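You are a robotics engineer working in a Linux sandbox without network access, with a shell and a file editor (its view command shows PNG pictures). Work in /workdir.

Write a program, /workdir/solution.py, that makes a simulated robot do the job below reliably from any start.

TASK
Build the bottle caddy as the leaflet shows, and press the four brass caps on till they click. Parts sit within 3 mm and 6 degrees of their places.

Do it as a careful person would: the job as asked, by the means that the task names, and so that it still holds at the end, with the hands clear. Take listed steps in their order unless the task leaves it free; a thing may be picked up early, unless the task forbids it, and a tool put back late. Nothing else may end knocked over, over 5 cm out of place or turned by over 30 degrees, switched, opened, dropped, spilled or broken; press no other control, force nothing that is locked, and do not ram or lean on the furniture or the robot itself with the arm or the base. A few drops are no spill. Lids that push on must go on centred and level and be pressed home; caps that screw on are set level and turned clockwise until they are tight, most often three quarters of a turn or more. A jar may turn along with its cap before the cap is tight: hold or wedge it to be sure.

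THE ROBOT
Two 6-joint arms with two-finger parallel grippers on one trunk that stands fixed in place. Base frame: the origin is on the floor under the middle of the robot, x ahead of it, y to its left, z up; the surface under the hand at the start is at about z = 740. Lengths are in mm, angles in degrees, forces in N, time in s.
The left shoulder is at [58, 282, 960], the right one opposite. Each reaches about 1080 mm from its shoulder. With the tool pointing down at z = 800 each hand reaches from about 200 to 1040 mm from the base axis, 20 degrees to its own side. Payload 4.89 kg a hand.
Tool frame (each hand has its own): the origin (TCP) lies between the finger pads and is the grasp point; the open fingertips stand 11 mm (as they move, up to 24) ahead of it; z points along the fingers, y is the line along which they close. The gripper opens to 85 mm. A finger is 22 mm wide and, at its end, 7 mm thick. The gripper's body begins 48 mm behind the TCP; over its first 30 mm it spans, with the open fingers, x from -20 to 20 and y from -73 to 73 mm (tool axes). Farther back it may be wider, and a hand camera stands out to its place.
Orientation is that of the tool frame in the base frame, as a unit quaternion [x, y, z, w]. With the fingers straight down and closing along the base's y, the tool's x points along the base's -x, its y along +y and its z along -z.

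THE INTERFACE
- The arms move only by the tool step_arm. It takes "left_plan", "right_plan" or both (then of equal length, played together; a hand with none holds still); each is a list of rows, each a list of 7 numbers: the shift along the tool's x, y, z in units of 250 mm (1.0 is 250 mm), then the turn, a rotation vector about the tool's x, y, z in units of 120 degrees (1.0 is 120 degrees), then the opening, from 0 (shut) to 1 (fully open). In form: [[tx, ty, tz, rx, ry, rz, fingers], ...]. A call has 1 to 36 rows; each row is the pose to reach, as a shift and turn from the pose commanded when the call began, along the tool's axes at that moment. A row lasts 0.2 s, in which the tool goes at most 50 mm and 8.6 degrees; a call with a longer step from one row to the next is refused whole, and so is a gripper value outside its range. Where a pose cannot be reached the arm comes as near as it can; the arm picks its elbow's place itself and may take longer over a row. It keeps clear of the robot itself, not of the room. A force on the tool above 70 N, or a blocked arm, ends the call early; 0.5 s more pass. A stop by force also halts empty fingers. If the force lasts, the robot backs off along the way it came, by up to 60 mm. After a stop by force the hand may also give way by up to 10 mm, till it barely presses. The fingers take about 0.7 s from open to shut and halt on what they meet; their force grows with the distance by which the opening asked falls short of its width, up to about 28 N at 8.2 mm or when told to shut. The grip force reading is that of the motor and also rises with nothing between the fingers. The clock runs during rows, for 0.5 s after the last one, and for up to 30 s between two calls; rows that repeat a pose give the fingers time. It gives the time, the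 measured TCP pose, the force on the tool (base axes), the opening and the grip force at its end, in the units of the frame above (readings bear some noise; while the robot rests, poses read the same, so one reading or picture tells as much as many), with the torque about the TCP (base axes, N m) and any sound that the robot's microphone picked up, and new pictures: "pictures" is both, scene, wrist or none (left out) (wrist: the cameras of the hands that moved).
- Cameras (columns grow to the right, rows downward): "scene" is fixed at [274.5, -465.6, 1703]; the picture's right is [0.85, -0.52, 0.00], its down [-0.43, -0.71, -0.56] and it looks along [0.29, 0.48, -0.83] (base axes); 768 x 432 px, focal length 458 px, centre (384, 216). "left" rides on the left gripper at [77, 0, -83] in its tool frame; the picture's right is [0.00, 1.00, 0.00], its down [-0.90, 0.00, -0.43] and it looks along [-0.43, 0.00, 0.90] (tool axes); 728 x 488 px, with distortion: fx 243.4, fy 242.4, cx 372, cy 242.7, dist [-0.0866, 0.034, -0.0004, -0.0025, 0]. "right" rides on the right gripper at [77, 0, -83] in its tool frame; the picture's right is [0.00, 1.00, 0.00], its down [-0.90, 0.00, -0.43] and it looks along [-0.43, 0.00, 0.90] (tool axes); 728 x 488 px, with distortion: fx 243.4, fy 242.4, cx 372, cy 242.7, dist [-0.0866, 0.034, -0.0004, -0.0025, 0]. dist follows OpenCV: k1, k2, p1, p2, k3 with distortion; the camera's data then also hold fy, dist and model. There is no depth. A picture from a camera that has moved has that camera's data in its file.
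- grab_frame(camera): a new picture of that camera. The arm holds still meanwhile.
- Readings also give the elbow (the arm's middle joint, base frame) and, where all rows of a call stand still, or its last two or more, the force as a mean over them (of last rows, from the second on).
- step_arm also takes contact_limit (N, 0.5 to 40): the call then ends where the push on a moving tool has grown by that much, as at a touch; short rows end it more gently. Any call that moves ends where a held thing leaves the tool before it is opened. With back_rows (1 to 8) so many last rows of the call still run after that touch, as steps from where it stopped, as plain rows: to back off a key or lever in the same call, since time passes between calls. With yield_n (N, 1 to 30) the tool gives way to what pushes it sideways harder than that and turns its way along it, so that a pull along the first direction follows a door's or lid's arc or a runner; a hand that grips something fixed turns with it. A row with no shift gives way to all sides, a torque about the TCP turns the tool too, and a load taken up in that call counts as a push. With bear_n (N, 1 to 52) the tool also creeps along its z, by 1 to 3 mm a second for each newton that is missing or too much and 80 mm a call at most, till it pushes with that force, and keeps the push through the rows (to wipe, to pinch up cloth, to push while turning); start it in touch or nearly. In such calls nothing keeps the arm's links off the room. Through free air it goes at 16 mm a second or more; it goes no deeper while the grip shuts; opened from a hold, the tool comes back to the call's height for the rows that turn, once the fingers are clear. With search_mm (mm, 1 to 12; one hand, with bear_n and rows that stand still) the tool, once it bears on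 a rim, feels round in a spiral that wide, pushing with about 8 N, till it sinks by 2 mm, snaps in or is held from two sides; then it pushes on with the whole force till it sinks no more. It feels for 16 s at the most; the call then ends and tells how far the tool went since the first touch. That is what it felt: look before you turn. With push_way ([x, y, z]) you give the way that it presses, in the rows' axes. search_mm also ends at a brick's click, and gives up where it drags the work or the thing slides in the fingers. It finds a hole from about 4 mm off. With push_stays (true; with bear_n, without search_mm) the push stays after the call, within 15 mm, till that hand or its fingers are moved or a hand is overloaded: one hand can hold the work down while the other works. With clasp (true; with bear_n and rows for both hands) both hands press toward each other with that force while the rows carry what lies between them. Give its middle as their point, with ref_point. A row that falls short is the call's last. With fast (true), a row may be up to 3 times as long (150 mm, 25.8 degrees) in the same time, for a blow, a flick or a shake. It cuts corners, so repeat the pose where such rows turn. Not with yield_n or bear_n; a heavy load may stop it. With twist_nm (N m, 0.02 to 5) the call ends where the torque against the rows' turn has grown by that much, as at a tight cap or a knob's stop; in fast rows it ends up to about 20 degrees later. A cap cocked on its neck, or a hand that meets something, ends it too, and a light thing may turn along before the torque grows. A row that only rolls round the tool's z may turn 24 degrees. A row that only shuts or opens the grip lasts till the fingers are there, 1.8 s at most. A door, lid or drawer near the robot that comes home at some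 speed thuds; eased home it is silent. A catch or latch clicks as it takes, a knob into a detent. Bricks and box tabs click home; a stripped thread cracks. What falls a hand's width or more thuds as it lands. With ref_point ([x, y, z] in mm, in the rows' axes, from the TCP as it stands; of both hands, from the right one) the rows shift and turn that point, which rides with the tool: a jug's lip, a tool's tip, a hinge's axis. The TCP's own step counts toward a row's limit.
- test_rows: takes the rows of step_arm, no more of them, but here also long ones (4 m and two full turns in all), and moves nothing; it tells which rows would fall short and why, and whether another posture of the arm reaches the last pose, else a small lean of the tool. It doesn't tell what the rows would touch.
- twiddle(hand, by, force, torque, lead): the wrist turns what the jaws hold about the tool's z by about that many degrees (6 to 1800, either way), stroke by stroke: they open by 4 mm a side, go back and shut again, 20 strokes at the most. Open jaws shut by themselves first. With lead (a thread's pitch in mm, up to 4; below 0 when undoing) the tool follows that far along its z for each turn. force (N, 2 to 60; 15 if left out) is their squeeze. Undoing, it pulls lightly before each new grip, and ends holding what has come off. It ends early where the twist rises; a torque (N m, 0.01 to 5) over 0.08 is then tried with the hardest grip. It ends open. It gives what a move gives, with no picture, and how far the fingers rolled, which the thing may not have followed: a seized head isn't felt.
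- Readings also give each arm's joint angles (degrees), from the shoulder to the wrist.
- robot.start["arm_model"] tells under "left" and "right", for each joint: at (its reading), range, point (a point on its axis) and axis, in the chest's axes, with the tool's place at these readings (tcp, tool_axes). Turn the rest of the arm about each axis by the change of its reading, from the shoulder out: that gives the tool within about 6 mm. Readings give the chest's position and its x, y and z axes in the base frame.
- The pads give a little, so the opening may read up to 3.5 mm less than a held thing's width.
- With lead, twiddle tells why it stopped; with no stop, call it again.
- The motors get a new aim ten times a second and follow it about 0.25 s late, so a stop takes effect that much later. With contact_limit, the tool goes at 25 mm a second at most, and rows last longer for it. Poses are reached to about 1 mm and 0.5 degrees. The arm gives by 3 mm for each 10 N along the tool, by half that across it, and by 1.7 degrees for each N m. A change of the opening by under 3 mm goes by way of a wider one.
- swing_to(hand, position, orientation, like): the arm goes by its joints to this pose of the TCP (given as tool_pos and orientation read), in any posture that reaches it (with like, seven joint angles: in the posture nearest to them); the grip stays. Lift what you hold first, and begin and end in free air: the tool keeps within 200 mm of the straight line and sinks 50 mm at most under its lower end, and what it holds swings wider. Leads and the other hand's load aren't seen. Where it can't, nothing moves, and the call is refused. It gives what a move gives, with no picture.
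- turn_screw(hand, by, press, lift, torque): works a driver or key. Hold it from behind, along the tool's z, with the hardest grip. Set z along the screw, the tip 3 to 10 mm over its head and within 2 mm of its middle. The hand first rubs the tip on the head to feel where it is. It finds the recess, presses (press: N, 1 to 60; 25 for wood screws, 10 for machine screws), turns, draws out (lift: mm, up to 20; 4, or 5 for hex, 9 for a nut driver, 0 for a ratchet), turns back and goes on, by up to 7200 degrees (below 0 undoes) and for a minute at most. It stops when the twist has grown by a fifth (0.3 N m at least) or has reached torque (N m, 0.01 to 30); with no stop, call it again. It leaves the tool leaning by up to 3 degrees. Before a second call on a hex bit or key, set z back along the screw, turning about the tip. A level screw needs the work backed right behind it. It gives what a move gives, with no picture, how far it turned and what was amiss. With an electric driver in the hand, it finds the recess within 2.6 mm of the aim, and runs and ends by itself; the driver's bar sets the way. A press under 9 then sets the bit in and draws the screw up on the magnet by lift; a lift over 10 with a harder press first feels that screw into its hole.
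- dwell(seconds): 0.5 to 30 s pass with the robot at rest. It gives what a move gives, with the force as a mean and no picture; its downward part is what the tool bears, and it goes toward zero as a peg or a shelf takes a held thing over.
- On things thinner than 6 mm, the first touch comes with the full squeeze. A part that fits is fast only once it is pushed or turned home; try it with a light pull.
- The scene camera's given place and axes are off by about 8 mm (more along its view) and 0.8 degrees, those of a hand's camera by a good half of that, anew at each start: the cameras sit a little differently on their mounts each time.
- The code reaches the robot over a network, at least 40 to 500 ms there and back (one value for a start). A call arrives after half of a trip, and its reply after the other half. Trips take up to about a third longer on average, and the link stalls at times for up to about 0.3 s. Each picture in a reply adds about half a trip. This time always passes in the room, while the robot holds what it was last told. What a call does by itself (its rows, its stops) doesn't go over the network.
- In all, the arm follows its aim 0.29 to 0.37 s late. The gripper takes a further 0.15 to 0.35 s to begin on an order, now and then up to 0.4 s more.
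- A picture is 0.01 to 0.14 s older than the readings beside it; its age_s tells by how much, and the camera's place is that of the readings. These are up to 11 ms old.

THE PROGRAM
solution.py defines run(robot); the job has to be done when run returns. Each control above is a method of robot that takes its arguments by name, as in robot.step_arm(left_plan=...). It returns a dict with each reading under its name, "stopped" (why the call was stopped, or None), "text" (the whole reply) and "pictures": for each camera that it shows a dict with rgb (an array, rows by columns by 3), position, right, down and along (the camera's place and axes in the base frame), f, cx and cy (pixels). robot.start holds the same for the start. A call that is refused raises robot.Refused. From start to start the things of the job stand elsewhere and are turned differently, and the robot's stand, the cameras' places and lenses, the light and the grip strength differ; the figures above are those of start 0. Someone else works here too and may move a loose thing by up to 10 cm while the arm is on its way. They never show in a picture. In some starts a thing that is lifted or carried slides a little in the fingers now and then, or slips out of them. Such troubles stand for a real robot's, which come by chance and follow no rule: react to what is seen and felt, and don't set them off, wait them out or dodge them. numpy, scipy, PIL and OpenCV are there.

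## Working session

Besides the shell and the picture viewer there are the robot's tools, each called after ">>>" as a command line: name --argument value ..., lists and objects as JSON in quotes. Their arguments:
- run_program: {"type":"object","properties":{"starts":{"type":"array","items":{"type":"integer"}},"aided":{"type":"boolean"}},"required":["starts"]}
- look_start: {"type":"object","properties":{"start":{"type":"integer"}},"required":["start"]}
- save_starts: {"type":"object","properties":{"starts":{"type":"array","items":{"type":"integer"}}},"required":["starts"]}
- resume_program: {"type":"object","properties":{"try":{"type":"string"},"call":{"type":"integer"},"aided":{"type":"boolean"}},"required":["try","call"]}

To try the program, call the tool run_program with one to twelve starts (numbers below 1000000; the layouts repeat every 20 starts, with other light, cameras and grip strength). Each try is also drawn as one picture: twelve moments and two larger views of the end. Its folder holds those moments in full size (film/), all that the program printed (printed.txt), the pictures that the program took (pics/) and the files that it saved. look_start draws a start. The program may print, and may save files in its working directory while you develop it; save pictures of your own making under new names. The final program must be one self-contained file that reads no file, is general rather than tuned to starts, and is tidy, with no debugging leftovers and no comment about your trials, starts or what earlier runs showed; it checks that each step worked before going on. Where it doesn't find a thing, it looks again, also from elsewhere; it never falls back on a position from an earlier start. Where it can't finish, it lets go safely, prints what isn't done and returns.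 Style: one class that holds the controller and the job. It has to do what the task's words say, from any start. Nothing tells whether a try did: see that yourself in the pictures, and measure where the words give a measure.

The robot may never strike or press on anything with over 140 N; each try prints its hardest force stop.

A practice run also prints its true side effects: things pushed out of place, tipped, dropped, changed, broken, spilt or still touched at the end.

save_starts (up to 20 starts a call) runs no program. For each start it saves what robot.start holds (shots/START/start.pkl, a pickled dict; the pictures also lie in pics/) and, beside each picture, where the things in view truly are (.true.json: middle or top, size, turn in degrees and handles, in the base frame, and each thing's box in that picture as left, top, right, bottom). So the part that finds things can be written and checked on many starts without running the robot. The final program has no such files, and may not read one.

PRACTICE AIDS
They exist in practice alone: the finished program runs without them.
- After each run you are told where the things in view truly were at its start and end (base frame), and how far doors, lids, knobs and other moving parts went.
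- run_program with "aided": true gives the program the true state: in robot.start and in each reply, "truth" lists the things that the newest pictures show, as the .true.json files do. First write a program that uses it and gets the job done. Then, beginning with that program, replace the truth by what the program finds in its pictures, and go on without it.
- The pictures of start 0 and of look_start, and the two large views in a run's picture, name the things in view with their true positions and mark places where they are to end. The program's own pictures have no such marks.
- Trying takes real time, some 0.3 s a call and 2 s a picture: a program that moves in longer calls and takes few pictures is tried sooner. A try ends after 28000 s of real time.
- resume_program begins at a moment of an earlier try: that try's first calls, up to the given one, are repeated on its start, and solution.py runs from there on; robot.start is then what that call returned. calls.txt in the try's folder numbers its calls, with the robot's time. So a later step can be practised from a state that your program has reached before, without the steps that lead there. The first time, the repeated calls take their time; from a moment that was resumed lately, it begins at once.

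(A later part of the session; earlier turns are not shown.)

View /workdir/scratch/leaf.png

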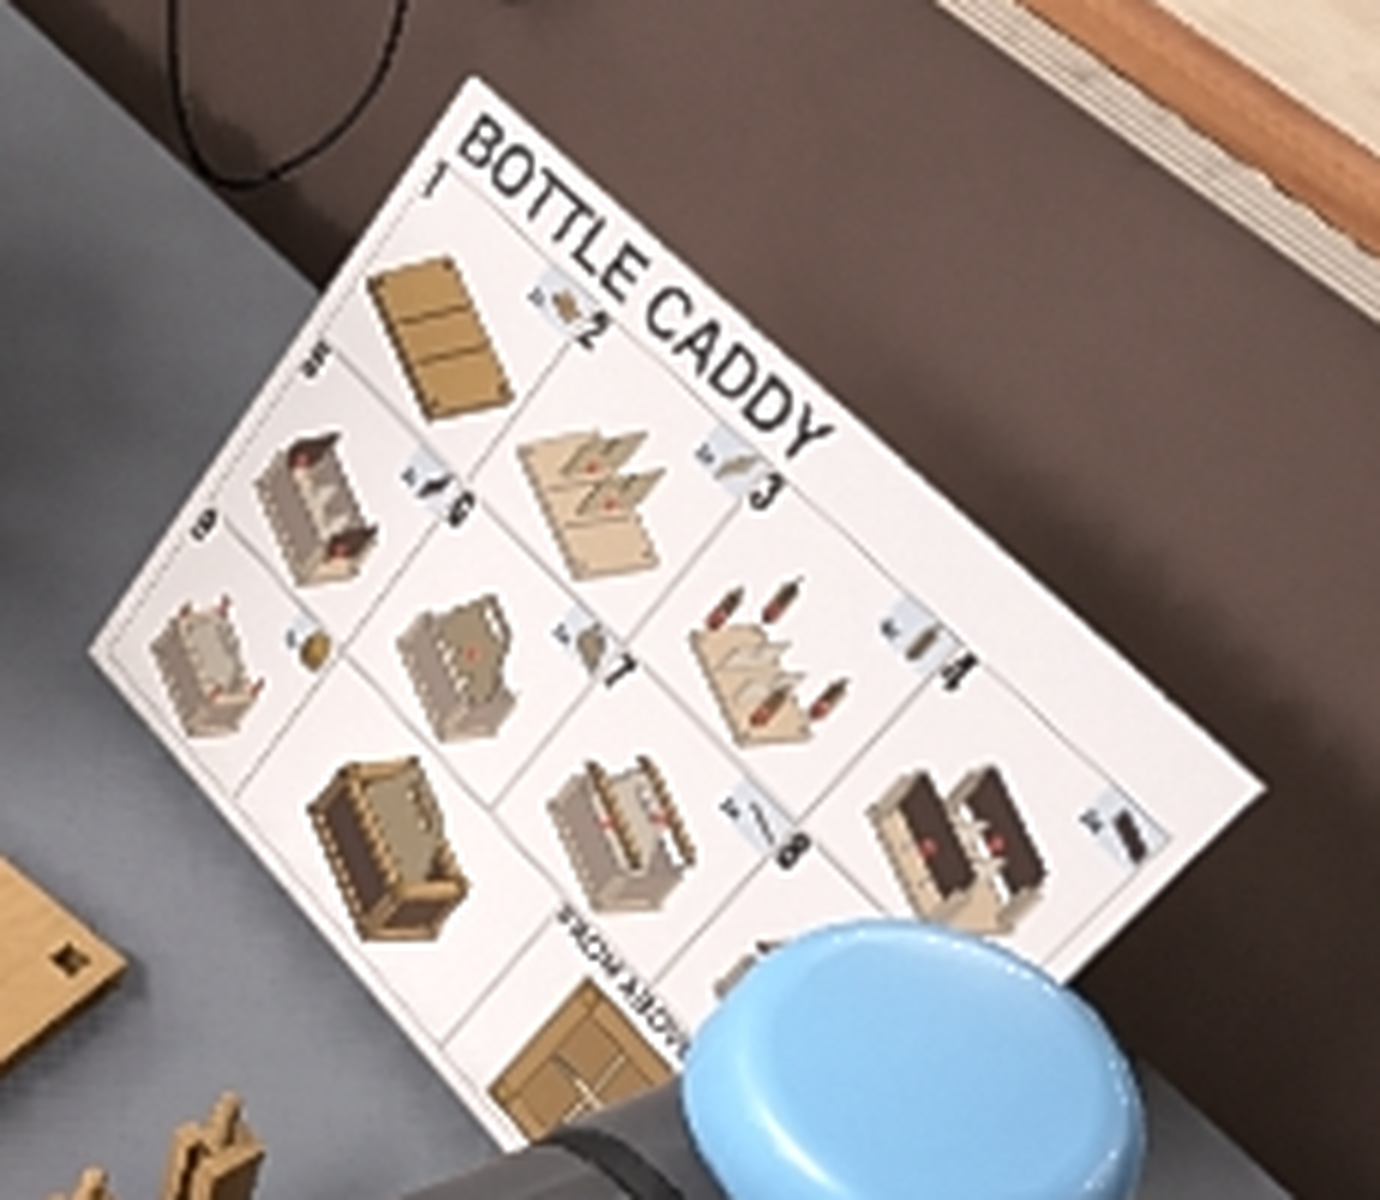

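View /workdir/scratch/m_scene_0.png

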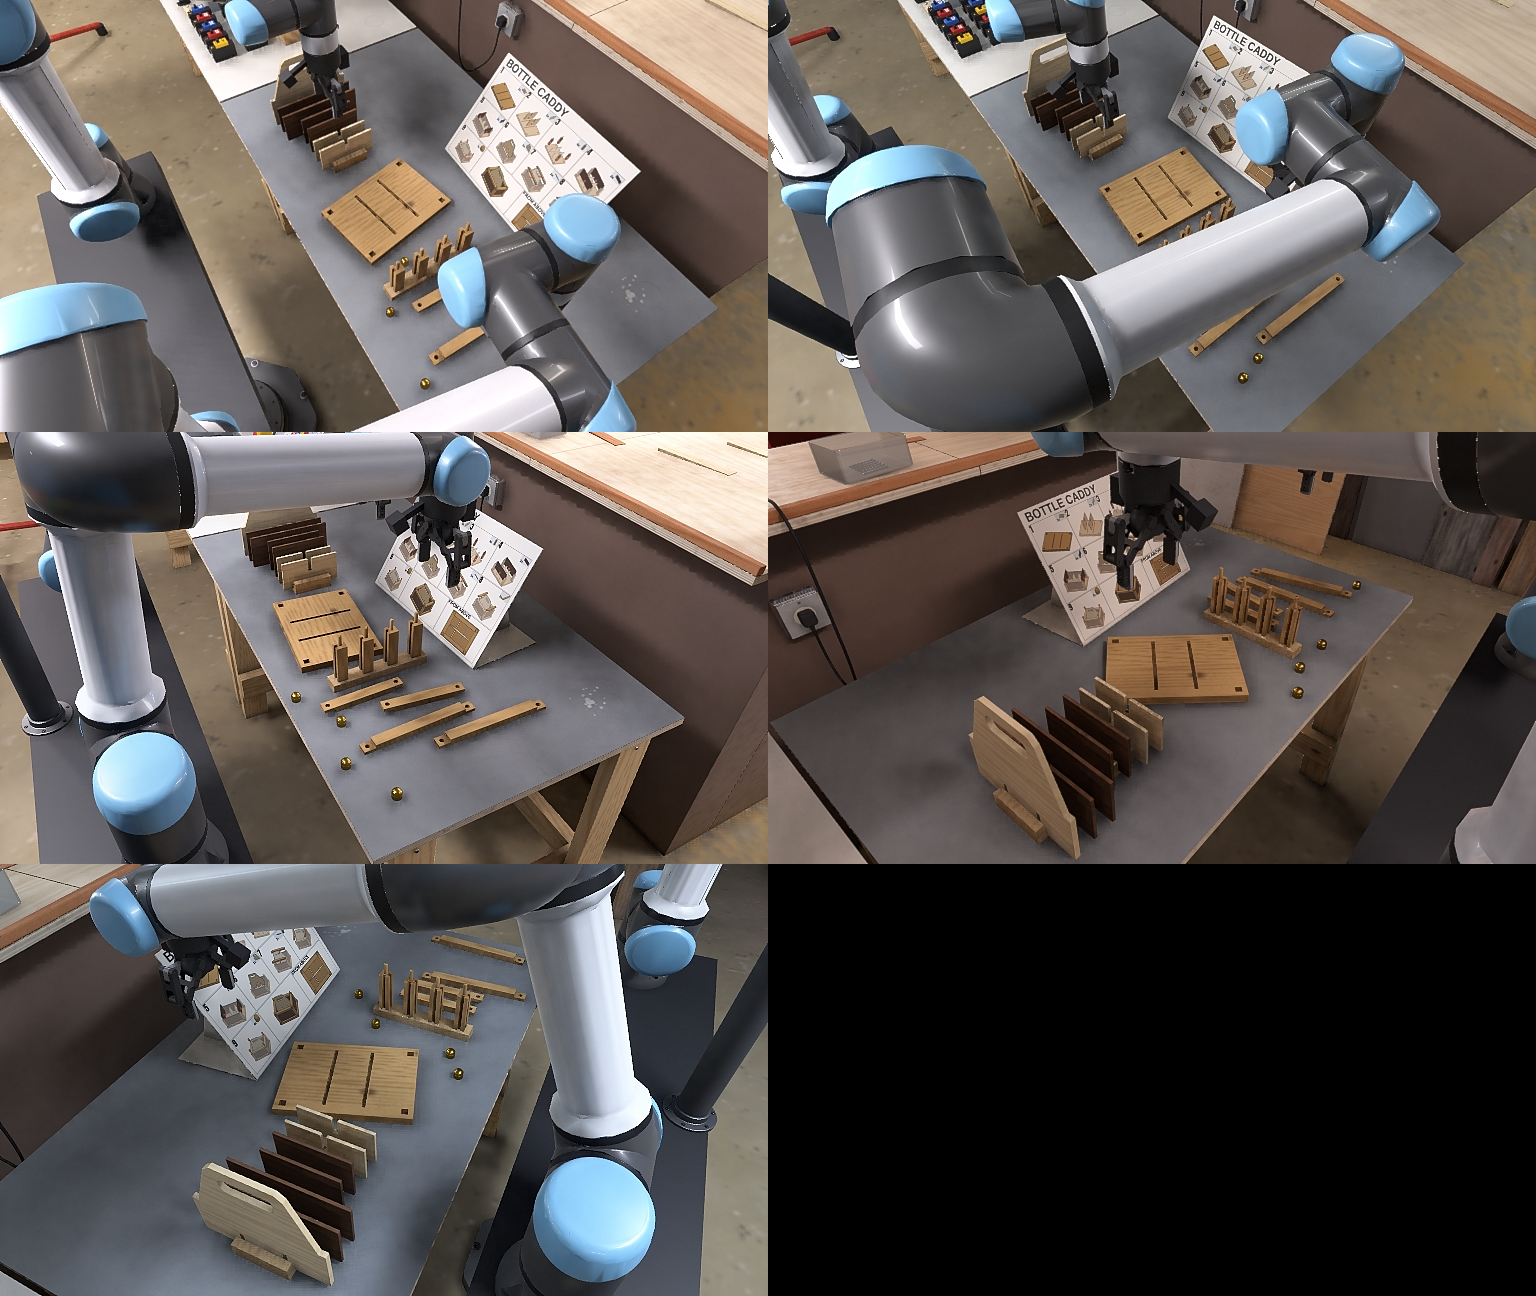

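View /workdir/scratch/m_scene_1.png

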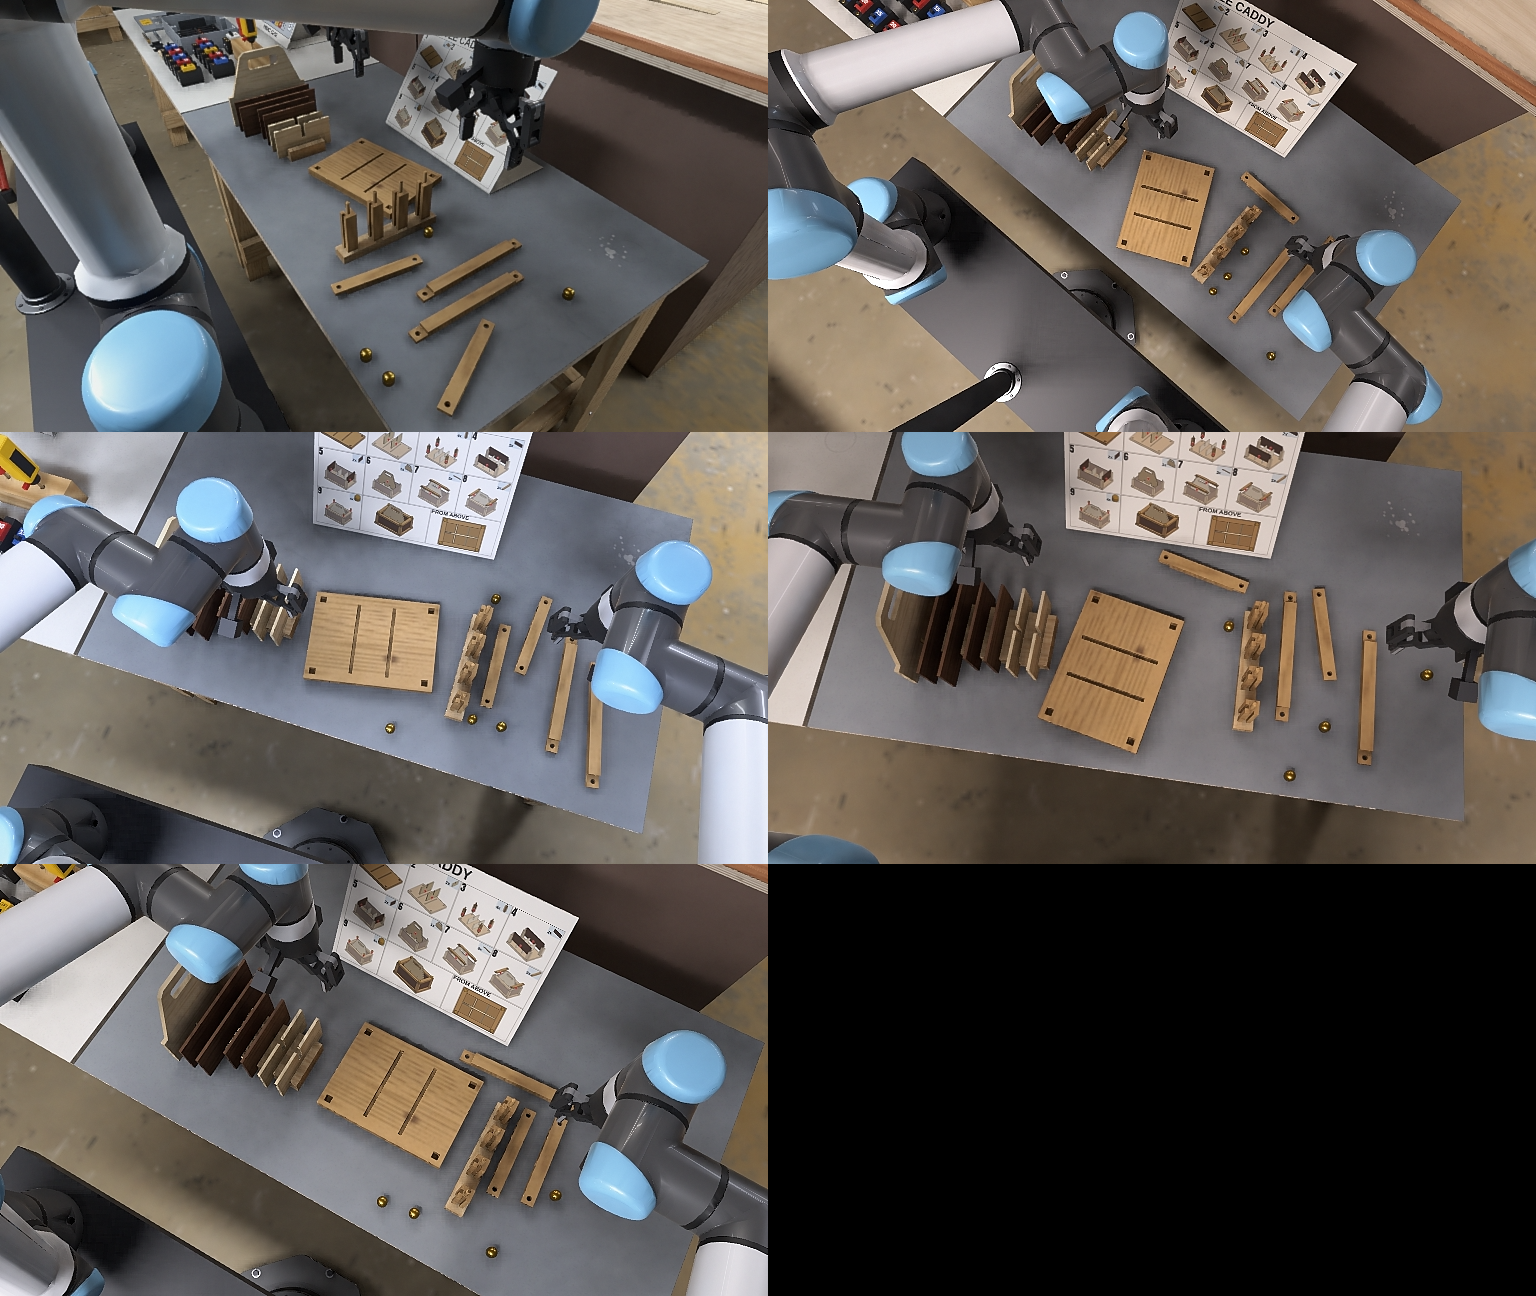

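View /workdir/scratch/m_scene_2.png

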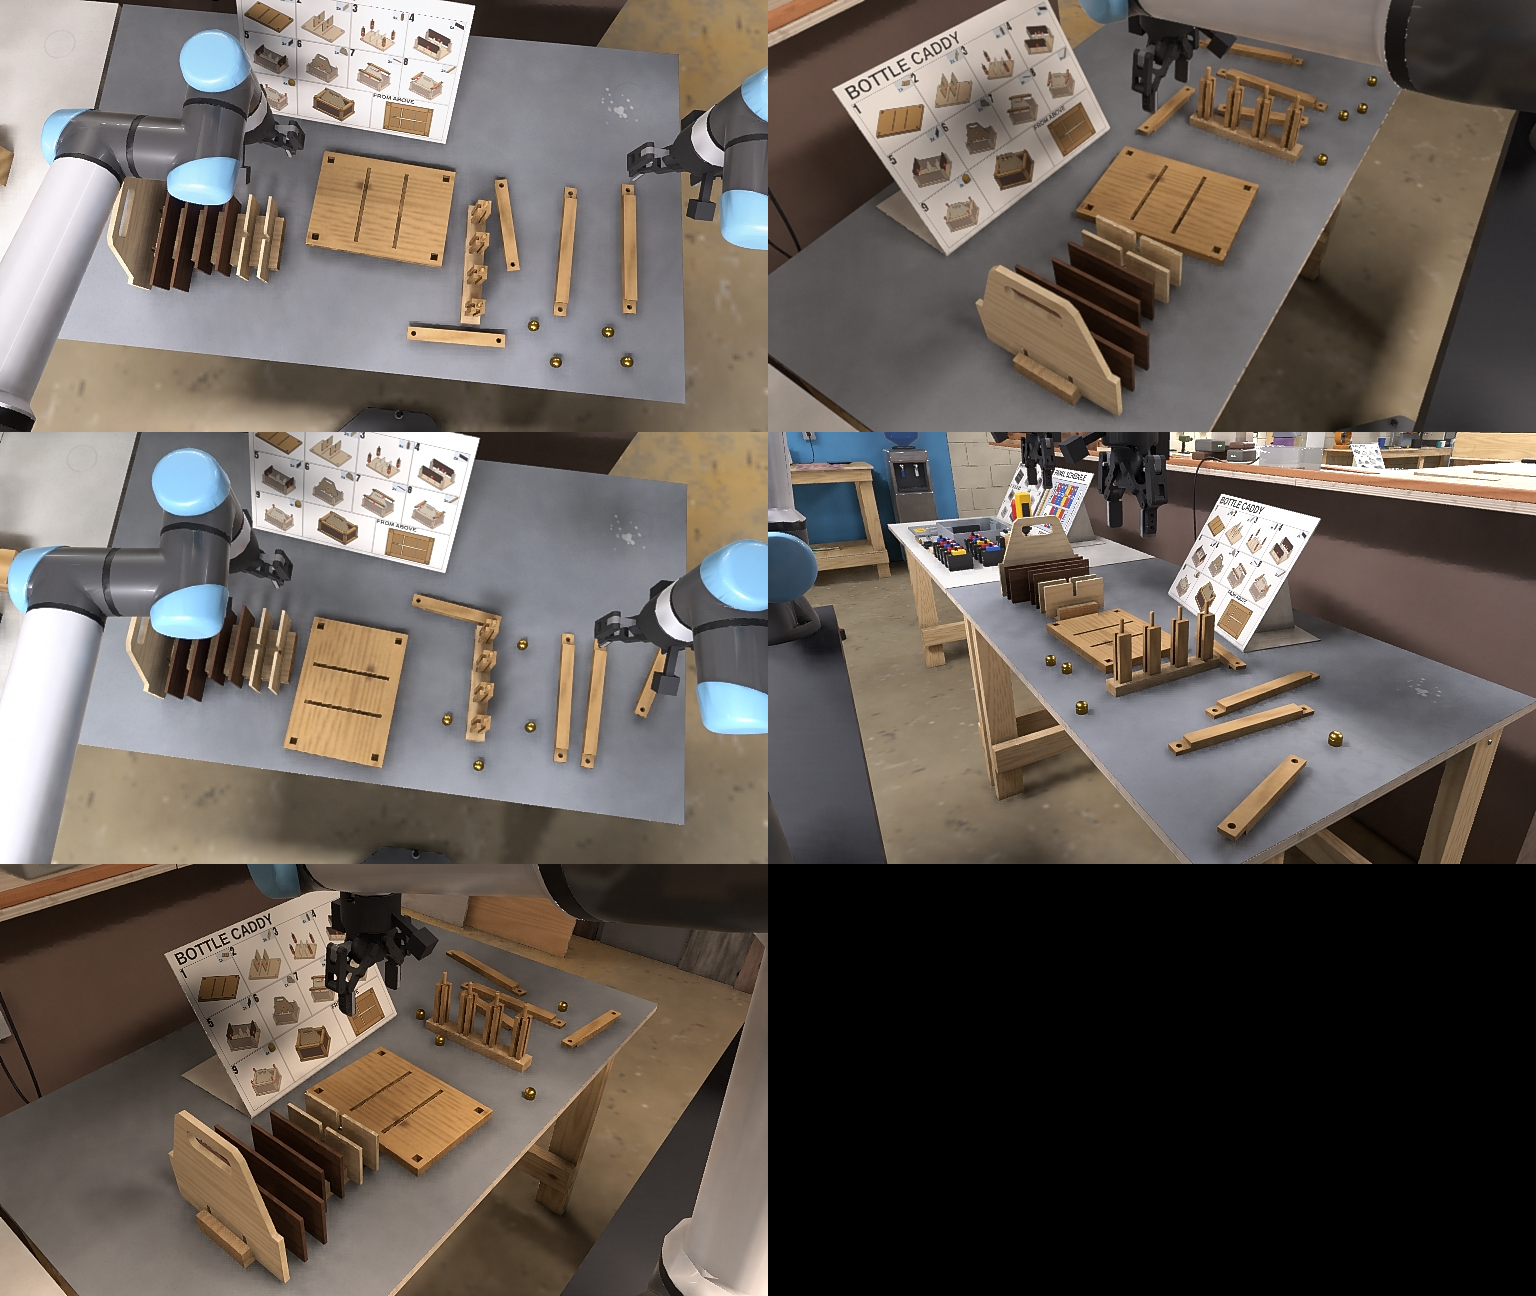

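```bash
cd /workdir; python3 -c "
import pickle, numpy as np
for s in range(20):
    d=pickle.load(open(f'shots/{s}/start.pkl','rb'))
    p=d['pictures']
    print(s,d['left_tool_pos'],d['left_orientation'],d['right_tool_pos'],d['right_orientation'],d['chest position'],np.round(d['chest axes'][0],3), p['scene']['position'],p['scene']['f'],p['left']['f'],p['right']['f'],p['left']['rgb'].shape, p['left']['dist'], d['arm_model']['left']['point'][0])
"
```

```text
0 [570.7, 280.5, 987.5] [-0.001, 1.0, 0.0, 0.0] [584.7, -349.1, 1014.3] [0.0, 1.0, 0.0, 0.0] [0.1, 0.1, 959.9] [1. 0. 0.] [ 274.5 -465.6 1703. ] 458.4 243.4 243.4 (488, 728, 3) [-0.0866  0.034  -0.0004 -0.0025  0.    ] [60.0, 420.0, 0.0]
1 [551.9, 97.8, 992.3] [0.0, 1.0, 0.0, 0.0] [665.8, -356.6, 1076.6] [-0.001, 1.0, -0.002, 0.001] [-0.1, -0.1, 960.0] [1. 0. 0.] [ 227.  -530.2 1657.3] 441.7 243.4 243.4 (488, 728, 3) [-0.0866  0.034  -0.0004 -0.0025  0.    ] [60.0, 420.0, 0.0]
2 [670.1, 156.3, 1006.1] [0.0, 1.0, 0.0, 0.0] [586.7, -260.7, 1088.9] [0.0, 1.0, 0.0, 0.0] [0.0, 0.1, 960.0] [1. 0. 0.] [  94.6 -985.5 1594. ] 593.5 243.4 243.4 (488, 728, 3) [-0.0866  0.034  -0.0004 -0.0025  0.    ] [60.0, 420.0, 0.0]
3 [533.2, 172.9, 1068.5] [0.0, 1.0, 0.0, 0.0] [531.8, -333.0, 1054.9] [0.0, 1.0, 0.0, 0.0] [0.3, 0.0, 959.9] [1. 0. 0.] [ 117.   637.8 1404.3] 511.3 243.4 243.4 (488, 728, 3) [-0.0866  0.034  -0.0004 -0.0025  0.    ] [60.0, 420.0, 0.0]
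4 [694.2, 267.0, 989.5] [0.0, 1.0, 0.0, 0.0] [508.4, -235.4, 1074.9] [0.0, 1.0, 0.0, 0.0] [-0.0, 0.1, 959.9] [1. 0. 0.] [ 139.4  763.1 1498.3] 526.3 243.4 243.4 (488, 728, 3) [-0.0866  0.034  -0.0004 -0.0025  0.    ] [60.0, 420.0, 0.0]
5 [596.1, 140.6, 997.5] [0.0, 1.0, 0.0, 0.0] [546.1, -351.5, 1057.4] [0.0, 1.0, 0.0, 0.0] [0.1, -0.2, 960.0] [1. 0. 0.] [ 102.6 -749.9 1411.3] 458.1 243.4 243.4 (488, 728, 3) [-0.0866  0.034  -0.0004 -0.0025  0.    ] [60.0, 420.0, 0.0]
6 [551.1, 101.9, 1034.6] [0.0, 1.0, 0.0, 0.0] [542.4, -344.2, 989.8] [0.0, 1.0, 0.0, 0.0] [0.1, 0.1, 960.0] [1. 0. 0.] [ 300.8 -121.4 1855.5] 430.7 243.4 243.4 (488, 728, 3) [-0.0866  0.034  -0.0004 -0.0025  0.    ] [60.0, 420.0, 0.0]
7 [536.9, 161.4, 1021.5] [0.0, 1.0, 0.0, 0.0] [632.4, -357.1, 992.8] [0.0, 1.0, 0.0, 0.0] [0.2, -0.1, 960.1] [1. 0. 0.] [ 284.4 -108.6 1813.7] 529.1 243.4 243.4 (488, 728, 3) [-0.0866  0.034  -0.0004 -0.0025  0.    ] [60.0, 420.0, 0.0]
8 [729.8, 288.6, 983.8] [0.0, 1.0, 0.0, 0.0] [647.8, -361.8, 1034.7] [-0.001, 1.0, -0.002, 0.001] [-0.0, -0.1, 960.0] [1. 0. 0.] [ 372.3   -6.9 1845.2] 593.5 243.4 243.4 (488, 728, 3) [-0.0866  0.034  -0.0004 -0.0025  0.    ] [60.0, 420.0, 0.0]
9 [630.1, 198.1, 1015.9] [0.0, 1.0, 0.0, 0.0] [612.2, -308.2, 1018.5] [0.0, 1.0, 0.0, 0.0] [-0.1, -0.1, 960.0] [1. 0. 0.] [ 276.8 -124.1 1871.9] 589.1 243.4 243.4 (488, 728, 3) [-0.0866  0.034  -0.0004 -0.0025  0.    ] [60.0, 420.0, 0.0]
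10 [675.8, 284.9, 985.9] [0.0, 1.0, 0.0, 0.0] [676.5, -344.7, 1028.9] [0.0, 1.0, 0.0, 0.0] [0.2, -0.1, 960.3] [1. 0. 0.] [ 349.8   56.5 1872.3] 593.5 243.4 243.4 (488, 728, 3) [-0.0866  0.034  -0.0004 -0.0025  0.    ] [60.0, 420.0, 0.0]
11 [644.2, 57.8, 993.7] [0.0, 1.0, 0.0, 0.0] [613.0, -438.6, 995.3] [0.0, 1.0, 0.0, 0.0] [-0.1, 0.1, 960.1] [1. 0. 0.] [ 276.8  698.  1491. ] 593.5 243.4 243.4 (488, 728, 3) [-0.0866  0.034  -0.0004 -0.0025  0.    ] [60.0, 420.0, 0.0]
12 [665.7, 358.7, 1056.5] [0.0, 1.0, 0.0, 0.0] [636.9, -231.6, 1056.1] [0.0, 1.0, 0.0, 0.0] [-0.0, 0.0, 960.0] [1. 0. 0.] [ 370.5  116.7 1902.1] 593.5 243.4 243.4 (488, 728, 3) [-0.0866  0.034  -0.0004 -0.0025  0.    ] [60.0, 420.0, 0.0]
13 [619.8, 413.7, 1052.5] [0.0, 1.0, 0.0, 0.0] [546.2, -126.0, 1044.0] [0.0, 1.0, 0.0, 0.0] [-0.0, -0.2, 960.0] [1. 0. 0.] [ 194.4 -746.  1166.4] 512.8 243.4 243.4 (488, 728, 3) [-0.0866  0.034  -0.0004 -0.0025  0.    ] [60.0, 420.0, 0.0]
14 [541.3, 144.9, 1022.1] [-0.001, 1.0, 0.0, 0.0] [628.4, -316.2, 1048.5] [0.0, 1.0, 0.0, 0.0] [0.2, -0.0, 959.9] [1. 0. 0.] [  77.2  661.7 1431.9] 593.5 243.4 243.4 (488, 728, 3) [-0.0866  0.034  -0.0004 -0.0025  0.    ] [60.0, 420.0, 0.0]
15 [589.5, 183.3, 1052.5] [0.0, 1.0, 0.0, 0.0] [660.9, -311.4, 1088.0] [0.0, 1.0, 0.0, 0.0] [-0.1, 0.1, 960.0] [1. 0. 0.] [   52.4 -1086.2  1623.7] 593.5 243.4 243.4 (488, 728, 3) [-0.0866  0.034  -0.0004 -0.0025  0.    ] [60.0, 420.0, 0.0]
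16 [548.3, 116.4, 1047.1] [-0.001, 1.0, 0.0, 0.0] [508.3, -447.8, 1073.4] [0.0, 1.0, 0.0, 0.0] [-0.1, 0.0, 960.1] [1. 0. 0.] [ 348.3   28.9 1858.1] 557.0 243.4 243.4 (488, 728, 3) [-0.0866  0.034  -0.0004 -0.0025  0.    ] [60.0, 420.0, 0.0]
17 [591.3, 165.2, 1075.6] [0.0, 1.0, 0.0, 0.0] [640.7, -314.5, 1044.1] [0.0, 1.0, 0.0, 0.0] [-0.1, -0.1, 960.0] [1. 0. 0.] [ 183.5 -799.1 1421.4] 499.8 243.4 243.4 (488, 728, 3) [-0.0866  0.034  -0.0004 -0.0025  0.    ] [60.0, 420.0, 0.0]
18 [537.9, 157.6, 1060.1] [0.0, 1.0, 0.0, 0.0] [586.8, -437.4, 996.1] [0.0, 1.0, 0.0, 0.0] [-0.1, -0.1, 960.1] [1. 0. 0.] [ 190.5 -489.7 1692.2] 474.2 243.4 243.4 (488, 728, 3) [-0.0866  0.034  -0.0004 -0.0025  0.    ] [60.0, 420.0, 0.0]
19 [532.5, 175.2, 1015.7] [0.0, 1.0, 0.0, 0.0] [641.8, -441.6, 1090.2] [0.0, 1.0, 0.0, 0.0] [-0.2, -0.0, 960.0] [1. 0. 0.] [ 347.8 -219.2 1842.1] 506.4 243.4 243.4 (488, 728, 3) [-0.0866  0.034  -0.0004 -0.0025  0.    ] [60.0, 420.0, 0.0]
```

```bash
cd /workdir; cat > scratch/lib0.py <<'EOF'
import numpy as np, json, pickle
from scipy.spatial.transform import Rotation as Rot
from PIL import Image

def down(yaw=0.0, pitch=0.0, roll=0.0):
    R0=np.array([[-1,0,0],[0,1,0],[0,0,-1.0]])
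    return Rot.from_euler('z',yaw,degrees=True).as_matrix()@Rot.from_euler('y',-pitch,degrees=True).as_matrix()@Rot.from_euler('x',roll,degrees=True).as_matrix()@R0

class Ctl:
    def __init__(s,robot):
        s.r=robot; s.last=robot.start
        s.p={h:np.array(robot.start[h+'_tool_pos'],float) for h in ('left','right')}
        s.R={h:Rot.from_quat(robot.start[h+'_orientation']).as_matrix() for h in ('left','right')}
        s.g={h:min(1,robot.start[h+'_gripper_width']/85) for h in ('left','right')}
        s.n=0
    def move(s,h,p=None,R=None,g=None,step=45,astep=8,hold=1,**kw):
        p=s.p[h] if p is None else np.array(p,float); R=s.R[h] if R is None else R; g=s.g[h] if g is None else g
        d=s.R[h].T@(p-s.p[h]); w=Rot.from_matrix(s.R[h].T@R).as_rotvec(degrees=True)
        n=int(max(1,np.ceil(np.linalg.norm(d)/step),np.ceil(np.linalg.norm(w)/astep)))
        rows=[list(d*(i+1)/n/250)+list(w*(i+1)/n/120)+[g] for i in range(n)]
        rows+= [rows[-1]]*min(hold,36-n)
        kw.setdefault('pictures','none')
        s.last=o=s.r.step_arm(**{h+'_plan':[[float(x) for x in r] for r in rows]},**kw)
        s.p[h]=p;s.R[h]=R;s.g[h]=g
        if o['stopped']:
            s.p[h]=np.array(o[h+'_tool_pos'],float); s.R[h]=Rot.from_quat(o[h+'_orientation']).as_matrix()
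        print(h,'t',o['time'],'aim',np.round(p,1),'at',o[h+'_tool_pos'],'dR',np.round(Rot.from_matrix(R.T@Rot.from_quat(o[h+'_orientation']).as_matrix()).as_rotvec(degrees=True),2),'F',o[h+'_force'],'T',o[h+'_wrist_torque'],'w',o[h+'_gripper_width'],o[h+'_gripper_force'],o['stopped'])
        return o
    def shot(s,cam,name):
        o=s.r.grab_frame(camera=cam)
        pic=o['pictures'][cam]
        pickle.dump({'pic':pic,'last':{k:v for k,v in s.last.items() if k not in('pictures',)},'reply':{k:v for k,v in o.items() if k!='pictures'}},open(f'{name}.pkl','wb'))
        return o
EOF
cat scratch/lib0.py > solution.py; cat >> solution.py <<'EOF'

def run(robot):
    c=Ctl(robot)
    print(robot.start.get('truth'))
    c.move('left',[560,420,1080])
    # leaflet
    o=c.move('right',[700,60,1020],down(0,15))
    print(o['text'])
    o=c.shot('right','leaf0'); print(o['text']); print(o.keys())
    for i,(y,z,x) in enumerate([(170,990,800),(60,990,800),(170,900,760),(60,900,760)]):
        c.move('right',[x,y,z],down(0,25)); c.shot('right',f'leaf{i+1}')
    c.move('right',[620,100,1000],down(0,0))
    c.move('right',[640,100,900],down(0,-10)); c.shot('right','base0')
    c.move('right',[600,-100,960],down(0,-20)); c.shot('right','post0')
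    c.move('right',[560,-100,910],down(0,0)); c.shot('right','post1')
    c.move('right',[560,-100,960],down(90,0))
    c.move('right',[560,-140,900],down(90,0)); c.shot('right','post2')
    c.move('right',[560,-60,960],down(0,0))
    c.move('right',[560,-40,900],down(-90,0)); c.shot('right','post3')
    c.move('right',[560,-100,960],down(0,0))
    c.move('right',[520,-275,900],down(0,0))
    c.move('right',[520,-275,800],down(0,0)); c.shot('right','rail0')
    c.move('right',[520,-300,900],down(90,0))
    c.move('right',[540,-230,800],down(90,0)); c.shot('right','rail1')
    c.move('right',[520,-400,1000],down(0,0))
    c.move('left',[610,260,1050],down(90,0))
    c.move('left',[610,260,900],down(90,0)); c.shot('left','rack0')
    c.move('left',[610,330,1050],down(0,0))
    c.move('left',[610,369,880],down(0,0)); c.shot('left','rack1')
    c.move('left',[610,369,1050],down(0,0))
    c.move('left',[610,660,1050],down(-90,0))
    c.move('left',[610,640,900],down(-90,25)); c.shot('left','rack2')
    c.move('left',[610,660,1050],down(-90,0))
    o=robot.dwell(seconds=0.5); print(o['text'])
    o=robot.test_rows(left_plan=[[0,0,0.1,0,0,0,1]]); print(o)
EOF
```

```text
(no output)
```

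>>> run_program --starts '[0]' --aided true

```text
start 0: the program ran to its end; ended at 76 s after 45 calls; force stops 0; side effects: none; picture: runs/002_start0/film.png
truly, at the start (base frame, mm): caddy base middle [615.0, 101.0, 750.0], turned 11.0 degrees; corner post middle [520.0, -100.0, 811.0], turned 90.0 degrees; corner post middle [580.0, -100.0, 811.0], turned 90.0 degrees; corner post middle [640.0, -100.0, 811.0], turned 90.0 degrees; corner post middle [700.0, -100.0, 811.0], turned 90.0 degrees; slotted divider middle [610.0, 295.0, 789.0], turned 0.0 degrees; short side middle [610.0, 369.0, 794.0], turned 0.0 degrees; long side middle [610.0, 443.0, 794.0], turned 0.0 degrees; slotted divider middle [610.0, 332.0, 789.0], turned 0.0 degrees; short side middle [610.0, 406.0, 794.0], turned 0.0 degrees; long side middle [610.0, 480.0, 794.0], turned 0.0 degrees; handle board middle [610.0, 517.0, 850.0], turned 0.0 degrees; long rail middle [625.0, -275.0, 748.0], turned 0.0 degrees; short rail middle [621.0, -164.0, 748.0], turned -1.0 degrees; long rail middle [651.0, -383.0, 748.0], turned -151.0 degrees; short rail middle [719.0, -229.0, 748.0], turned -3.0 degrees
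truly, at the end (base frame, mm): caddy base middle [615.0, 101.0, 750.0], turned 11.0 degrees; corner post middle [520.0, -100.0, 811.0], turned 90.0 degrees; corner post middle [580.0, -100.0, 811.0], turned 90.0 degrees; corner post middle [640.0, -100.0, 811.0], turned 90.0 degrees; corner post middle [700.0, -100.0, 811.0], turned 90.0 degrees; slotted divider middle [610.0, 295.0, 789.0], turned 0.0 degrees; short side middle [610.0, 369.0, 794.0], turned 0.0 degrees; long side middle [610.0, 443.0, 794.0], turned 0.0 degrees; slotted divider middle [610.0, 332.0, 789.0], turned 0.0 degrees; short side middle [610.0, 406.0, 794.0], turned 0.0 degrees; long side middle [610.0, 480.0, 794.0], turned 0.0 degrees; handle board middle [610.0, 517.0, 850.0], turned 0.0 degrees; long rail middle [625.0, -275.0, 748.0], turned 0.0 degrees; short rail middle [621.0, -164.0, 748.0], turned -1.0 degrees; long rail middle [651.0, -383.0, 748.0], turned -151.0 degrees; short rail middle [719.0, -229.0, 748.0], turned -3.0 degrees
2, -14.4]
right_elbow: [37.0, -408.4, 1385.5]
chest position: [0.1, 0.1, 959.9]
chest axes: [[1.0, 0.0, 0.0], [0.0, 1.0, 0.0], [0.0, 0.0, 1.0]]
{'stopped': None, 'text': 'every row is in reach', 'every row is in reach': '', 'truth': [{'name': 'caddy base', 'centre': [615.0, 101.0, 750.0], 'size': [268.0, 194.0, 20.0], 'yaw': 11.0, 'tilt': 0, 'foot_top_z': [740.0, 760.0]}, {'name': 'corner post', 'centre': [520.0, -100.0, 811.0], 'size': [24.0, 24.0, 129.0], 'yaw': 90.0, 'tilt': 0, 'foot_top_z': [747.0, 876.0]}, {'name': 'corner post', 'centre': [580.0, -100.0, 811.0], 'size': [24.0, 24.0, 129.0], 'yaw': 90.0, 'tilt': 0, 'foot_top_z': [747.0, 876.0]}, {'name': 'corner post', 'centre': [640.0, -100.0, 811.0], 'size': [24.0, 24.0, 129.0], 'yaw': 90.0, 'tilt':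 0, 'foot_top_z': [747.0, 876.0]}, {'name': 'corner post', 'centre': [700.0, -100.0, 811.0], 'size': [24.0, 24.0, 129.0], 'yaw': 90.0, 'tilt': 0, 'foot_top_z': [747.0, 876.0]}, {'name': 'slotted divider', 'centre': [610.0, 295.0, 789.0], 'size': [152.0, 6.0, 77.0], 'yaw': 0.0, 'tilt': 0, 'foot_top_z': [750.0, 827.0]}, {'name': 'short side', 'centre': [610.0, 369.0, 794.0], 'size': [146.0, 6.0, 89.0], 'yaw': 0.0, 'tilt': 0, 'foot_top_z': [750.0, 839.0]}, {'name': 'long side', 'centre': [610.0, 443.0, 794.0], 'size': [220.0, 6.0, 89.0], 'yaw': 0.0, 'tilt': 0, 'foot_top_z': [750.0, 839.0]}, {'name': 'slotted divider', 'centre': [610.0, 332.0, 789.0], 'size': [152.0, 6.0, 77.0], 'yaw': 0.0, 'tilt': 0, 'foot_top_z': [750.0, 827.0]}, {'name': 'short side', 'centre': [610.0, 406.0, 794.0], 'size': [146.0, 6.0, 89.0], 'yaw': 0.0, 'tilt': 0, 'foot_top_z': [750.0, 839.0]}, {'name': 'long side', 'centre': [610.0, 480.0, 794.0], 'size': [220.0, 6.0, 89.0], 'yaw': 0.0, 'tilt': 0, 'foot_top_z': [750.0, 839.0]}, {'name': 'handle board', 'centre': [610.0, 517.0, 850.0], 'size': [226.0, 9.0, 200.0], 'yaw': 0.0, 'tilt': 0, 'foot_top_z': [750.0, 950.0]}, {'name': 'long rail', 'centre': [625.0, -275.0, 748.0], 'size': [258.0, 24.0, 16.0], 'yaw': 0.0, 'tilt': 0, 'foot_top_z': [740.0, 756.0]}, {'name': 'short rail', 'centre': [621.0, -164.0, 748.0], 'size': [184.0, 24.0, 16.0], 'yaw': -1.0, 'tilt': 0, 'foot_top_z': [740.0, 756.0]}, {'name': 'long rail', 'centre': [651.0, -383.0, 748.0], 'size': [258.0, 24.0, 16.0], 'yaw': -151.0, 'tilt': 0, 'foot_top_z': [740.0, 756.0]}, {'name': 'short rail', 'centre': [719.0, -229.0, 748.0], 'size': [184.0, 24.0, 16.0], 'yaw': -3.0, 'tilt': 0, 'foot_top_z': [740.0, 756.0]}], 'pictures': {}}
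```

```bash
cd /workdir; ls -R runs/002_start0; grep -v '^{' runs/002_start0/printed.txt | cut -c1-250 | head -90; cat runs/002_start0/calls.txt | cut -c1-150 | head -20
```

```text
runs/002_start0:
base0.pkl
calls.txt
film
film.png
leaf0.pkl
leaf1.pkl
leaf2.pkl
leaf3.pkl
leaf4.pkl
pics
post0.pkl
post1.pkl
post2.pkl
post3.pkl
printed.txt
rack0.pkl
rack1.pkl
rack2.pkl
rail0.pkl
rail1.pkl
solution.py

runs/002_start0/film:
00_0s.png
01_5s.png
02_12s.png
03_26s.png
04_32s.png
05_39s.png
06_47s.png
07_53s.png
08_58s.png
09_70s.png
10_75s.png
11_76s.png

runs/002_start0/pics:
000_left.json
000_left.png
000_right.json
000_right.png
000_scene.json
000_scene.png
003_right.json
003_right.png
006_right.json
006_right.png
008_right.json
008_right.png
011_right.json
011_right.png
013_right.json
013_right.png
017_right.json
017_right.png
019_right.json
019_right.png
021_right.json
021_right.png
025_right.json
025_right.png
029_right.json
029_right.png
034_right.json
034_right.png
038_right.json
038_right.png
044_left.json
044_left.png
048_left.json
048_left.png
053_left.json
053_left.png
[{'name': 'caddy base', 'centre': [615.0, 101.0, 750.0], 'size': [268.0, 194.0, 20.0], 'yaw': 11.0, 'tilt': 0, 'foot_top_z': [740.0, 760.0]}, {'name': 'corner post', 'centre': [520.0, -100.0, 811.0], 'size': [24.0, 24.0, 129.0], 'yaw': 90.0, 'tilt': 
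left t 1.8 aim [ 560.  420. 1080.] at [559.5, 418.8, 1078.8] dR [ 0.11  0.   -0.  ] F [0.3, -0.3, 0.2] T [-0.01, 0.0, 0.0] w 85.0 0.1 None
right t 4.9 aim [ 700.   60. 1020.] at [700.0, 61.5, 1020.3] dR [-0.01 -0.06 -0.11] F [0.6, 0.3, -1.1] T [-0.02, -0.01, -0.02] w 85.4 0.1 None
time: 4.9
left_tool_pos: [559.7, 418.7, 1078.7]
left_orientation: [-0.001, 1.0, 0.0, 0.0]
left_force: [0.3, -0.5, 0.2]
left_wrist_torque: [0.0, 0.01, 0.01]
left_gripper_width: 85.0
left_gripper_force: 0.0
left_joint angles: [-15.4, -0.7, 0.0, 100.2, 99.5, 90.0, -15.4]
left_elbow: [56.3, 411.1, 1386.0]
right_tool_pos: [700.0, 61.5, 1020.3]
right_orientation: [-0.001, 0.991, 0.0, 0.131]
right_force: [0.6, 0.3, -1.1]
right_wrist_torque: [-0.02, -0.01, -0.02]
right_gripper_width: 85.4
right_gripper_force: 0.1
right_joint angles: [29.5, 37.1, 0.0, 62.8, 113.0, 97.3, 28.6]
right_elbow: [279.4, -286.0, 1298.9]
right joints allow a turn about the tool's z of: [140.0, -200.0]
chest position: [0.1, 0.0, 959.9]
chest axes: [[1.0, 0.0001, 0.0], [-0.0001, 1.0, 0.0001], [0.0, -0.0001, 1.0]]
taken
dict_keys(['stopped', 'text', 'taken', 'truth', 'pictures'])
right t 7.2 aim [800. 170. 990.] at [801.2, 170.6, 990.7] dR [-0.22  0.18  0.05] F [0.8, 0.4, -0.4] T [0.02, -0.03, 0.01] w 85.4 0.0 None
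right t 9.3 aim [800.  60. 990.] at [798.4, 60.9, 991.6] dR [0.   0.04 0.  ] F [0.0, 0.1, -0.4] T [-0.01, 0.02, 0.03] w 85.4 0.0 None
right t 11.7 aim [760. 170. 900.] at [759.1, 169.0, 901.1] dR [ 0.09  0.04 -0.14] F [-0.1, -0.5, 0.0] T [-0.01, -0.02, 0.02] w 85.4 0.1 None
right t 13.8 aim [760.  60. 900.] at [760.7, 61.6, 899.4] dR [ 0.09  0.04 -0.14] F [0.2, 0.2, 0.5] T [0.0, -0.01, 0.02] w 85.4 0.0 None
right t 16.1 aim [ 620.  100. 1000.] at [620.6, 99.3, 1000.8] dR [0.11 0.   0.  ] F [-0.6, 0.6, 0.0] T [-0.01, 0.0, 0.0] w 85.4 0.0 None
right t 17.8 aim [640. 100. 900.] at [640.0, 97.1, 899.9] dR [ 0.24 -0.13 -0.09] F [0.8, -0.7, 0.1] T [-0.01, 0.02, -0.01] w 85.4 0.1 None
right t 20.3 aim [ 600. -100.  960.] at [598.3, -99.7, 960.0] dR [-0.11  0.04 -0.02] F [-0.1, 0.0, 0.0] T [0.01, -0.02, -0.01] w 85.4 0.1 None
right t 22.5 aim [ 560. -100.  910.] at [560.7, -101.1, 909.4] dR [0.   0.23 0.  ] F [-0.9, -0.1, 0.3] T [0.0, 0.02, 0.01] w 85.4 0.0 None
right t 26.4 aim [ 560. -100.  960.] at [560.3, -100.8, 960.0] dR [ 0.    0.   -0.16] F [-0.7, -0.2, 0.3] T [0.02, -0.03, 0.04] w 85.4 0.1 None
right t 27.9 aim [ 560. -140.  900.] at [559.9, -142.8, 901.4] dR [-0.   -0.16 -0.  ] F [-0.2, 0.3, 0.4] T [0.0, 0.0, -0.02] w 85.4 0.2 None
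right t 31.8 aim [560. -60. 960.] at [559.7, -60.1, 959.5] dR [ 0.23 -0.11  0.  ] F [0.2, 0.4, -0.3] T [0.02, -0.01, -0.03] w 85.4 0.1 None
right t 35.3 aim [560. -40. 900.] at [560.0, -39.5, 899.1] dR [ 0.16  0.   -0.08] F [0.7, 0.0, 0.6] T [0.01, -0.03, -0.01] w 85.4 0.1 None
right t 39.3 aim [ 560. -100.  960.] at [560.7, -100.0, 960.5] dR [-0.23  0.   -0.23] F [0.2, 0.3, 0.7] T [-0.01, 0.0, 0.0] w 85.4 0.1 None
right t 41.4 aim [ 520. -275.  900.] at [521.0, -275.3, 901.4] dR [-0.34  0.   -0.11] F [-0.7, 0.3, -0.4] T [-0.02, 0.0, 0.02] w 85.4 0.0 None
right t 43.1 aim [ 520. -275.  800.] at [521.1, -275.9, 799.9] dR [ 0.11  0.   -0.11] F [0.0, 0.5, -0.3] T [0.03, 0.0, -0.03] w 85.4 0.1 None
right t 47.2 aim [ 520. -300.  900.] at [520.1, -299.3, 900.9] dR [ 0.16 -0.16  0.16] F [0.1, -0.5, 0.2] T [0.01, -0.02, 0.0] w 85.4 0.1 None
right t 48.9 aim [ 540. -230.  800.] at [541.7, -230.2, 798.4] dR [ 0.    0.   -0.16] F [0.4, -0.5, -0.1] T [0.02, 0.03, 0.01] w 85.4 0.0 None
right t 52.8 aim [ 520. -400. 1000.] at [519.1, -399.5, 999.5] dR [ 0.23  0.   -0.23] F [0.7, 0.4, -0.1] T [0.04, 0.02, -0.02] w 85.4 0.0 None
left t 56.2 aim [ 610.  260. 1050.] at [609.4, 258.5, 1051.4] dR [-0.08  0.08 -0.  ] F [-0.1, -0.6, -0.9] T [0.0, 0.04, -0.03] w 85.0 0.0 None
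left t 58.2 aim [610. 260. 900.] at [609.2, 260.5, 898.7] dR [-0.24  0.08 -0.  ] F [-0.6, -1.1, 0.3] T [0.01, 0.0, 0.0] w 85.0 0.0 None
left t 62.1 aim [ 610.  330. 1050.] at [609.1, 329.5, 1051.7] dR [ 0.34 -0.11  0.34] F [-0.1, 0.2, -0.4] T [-0.01, -0.02, -0.02] w 85.0 0.1 None
left t 64.0 aim [610. 369. 880.] at [608.3, 367.9, 878.7] dR [0.   0.   0.23] F [-0.4, 0.0, 0.2] T [0.01, -0.03, 0.02] w 85.0 0.1 None
left t 66.3 aim [ 610.  369. 1050.] at [608.8, 367.3, 1049.0] dR [ 0.   -0.11  0.23] F [0.1, 0.0, 0.3] T [-0.01, 0.03, -0.04] w 85.0 0.0 None
left t 69.8 aim [ 610.  660. 1050.] at [610.3, 659.0, 1051.7] dR [-0.32 -0.    0.  ] F [0.6, 0.3, -1.1] T [0.01, 0.0, 0.01] w 85.0 0.1 None
left t 71.7 aim [610. 640. 900.] at [610.8, 639.2, 899.9] dR [-0.12 -0.    0.19] F [-1.0, -0.1, -0.5] T [0.02, 0.01, -0.02] w 85.0 0.0 None
left t 74.0 aim [ 610.  660. 1050.] at [611.4, 659.4, 1048.3] dR [0.08 0.08 0.  ] F [0.8, 0.4, -0.3] T [0.01, -0.01, -0.02] w 85.0 0.1 None
time: 75.3
left_tool_pos: [611.5, 659.4, 1048.0]
left_orientation: [0.707, 0.707, -0.001, -0.001]
left_force: [0.0, -0.2, 0.5]
left_mean force: [0.04, -0.09, 0.04]
left_wrist_torque: [-0.04, 0.02, -0.01]
left_gripper_width: 85.0
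left_gripper_force: 0.0
left_joint angles: [-36.3, 14.1, 0.0, 88.0, 102.0, 90.1, -126.3]
left_elbow: [149.7, 476.0, 1370.9]
right_tool_pos: [519.0, -399.7, 999.5]
right_orientation: [-0.001, 1.0, -0.002, 0.0]
right_force: [-0.1, -0.3, 0.8]
right_mean force: [0.21, 0.16, 0.01]
right_wrist_torque: [-0.02, 0.02, -0.01]
right_gripper_width: 85.4
right_gripper_force: 0.0
right_joint angles: [-14.3, -3.4, 0.0, 114.8, 111.5, 90.2, -14.4]
right_elbow: [37.0, -408.4, 1385.5]
chest position: [0.1, 0.1, 959.9]
chest axes: [[1.0, 0.0, 0.0], [0.0, 1.0, 0.0], [0.0, 0.0, 1.0]]
1 1.8 s step_arm
2 4.9 s step_arm
3 5.1 s grab_frame
4 7.2 s step_arm
5 7.5 s grab_frame
6 9.3 s step_arm
7 9.7 s grab_frame
8 11.7 s step_arm
9 11.9 s grab_frame
10 13.8 s step_arm
11 14.0 s grab_frame
12 16.1 s step_arm
13 17.8 s step_arm
14 18.1 s grab_frame
15 20.3 s step_arm
16 20.6 s grab_frame
17 22.5 s step_arm
18 22.8 s grab_frame
19 26.4 s step_arm
20 27.9 s step_arm
```

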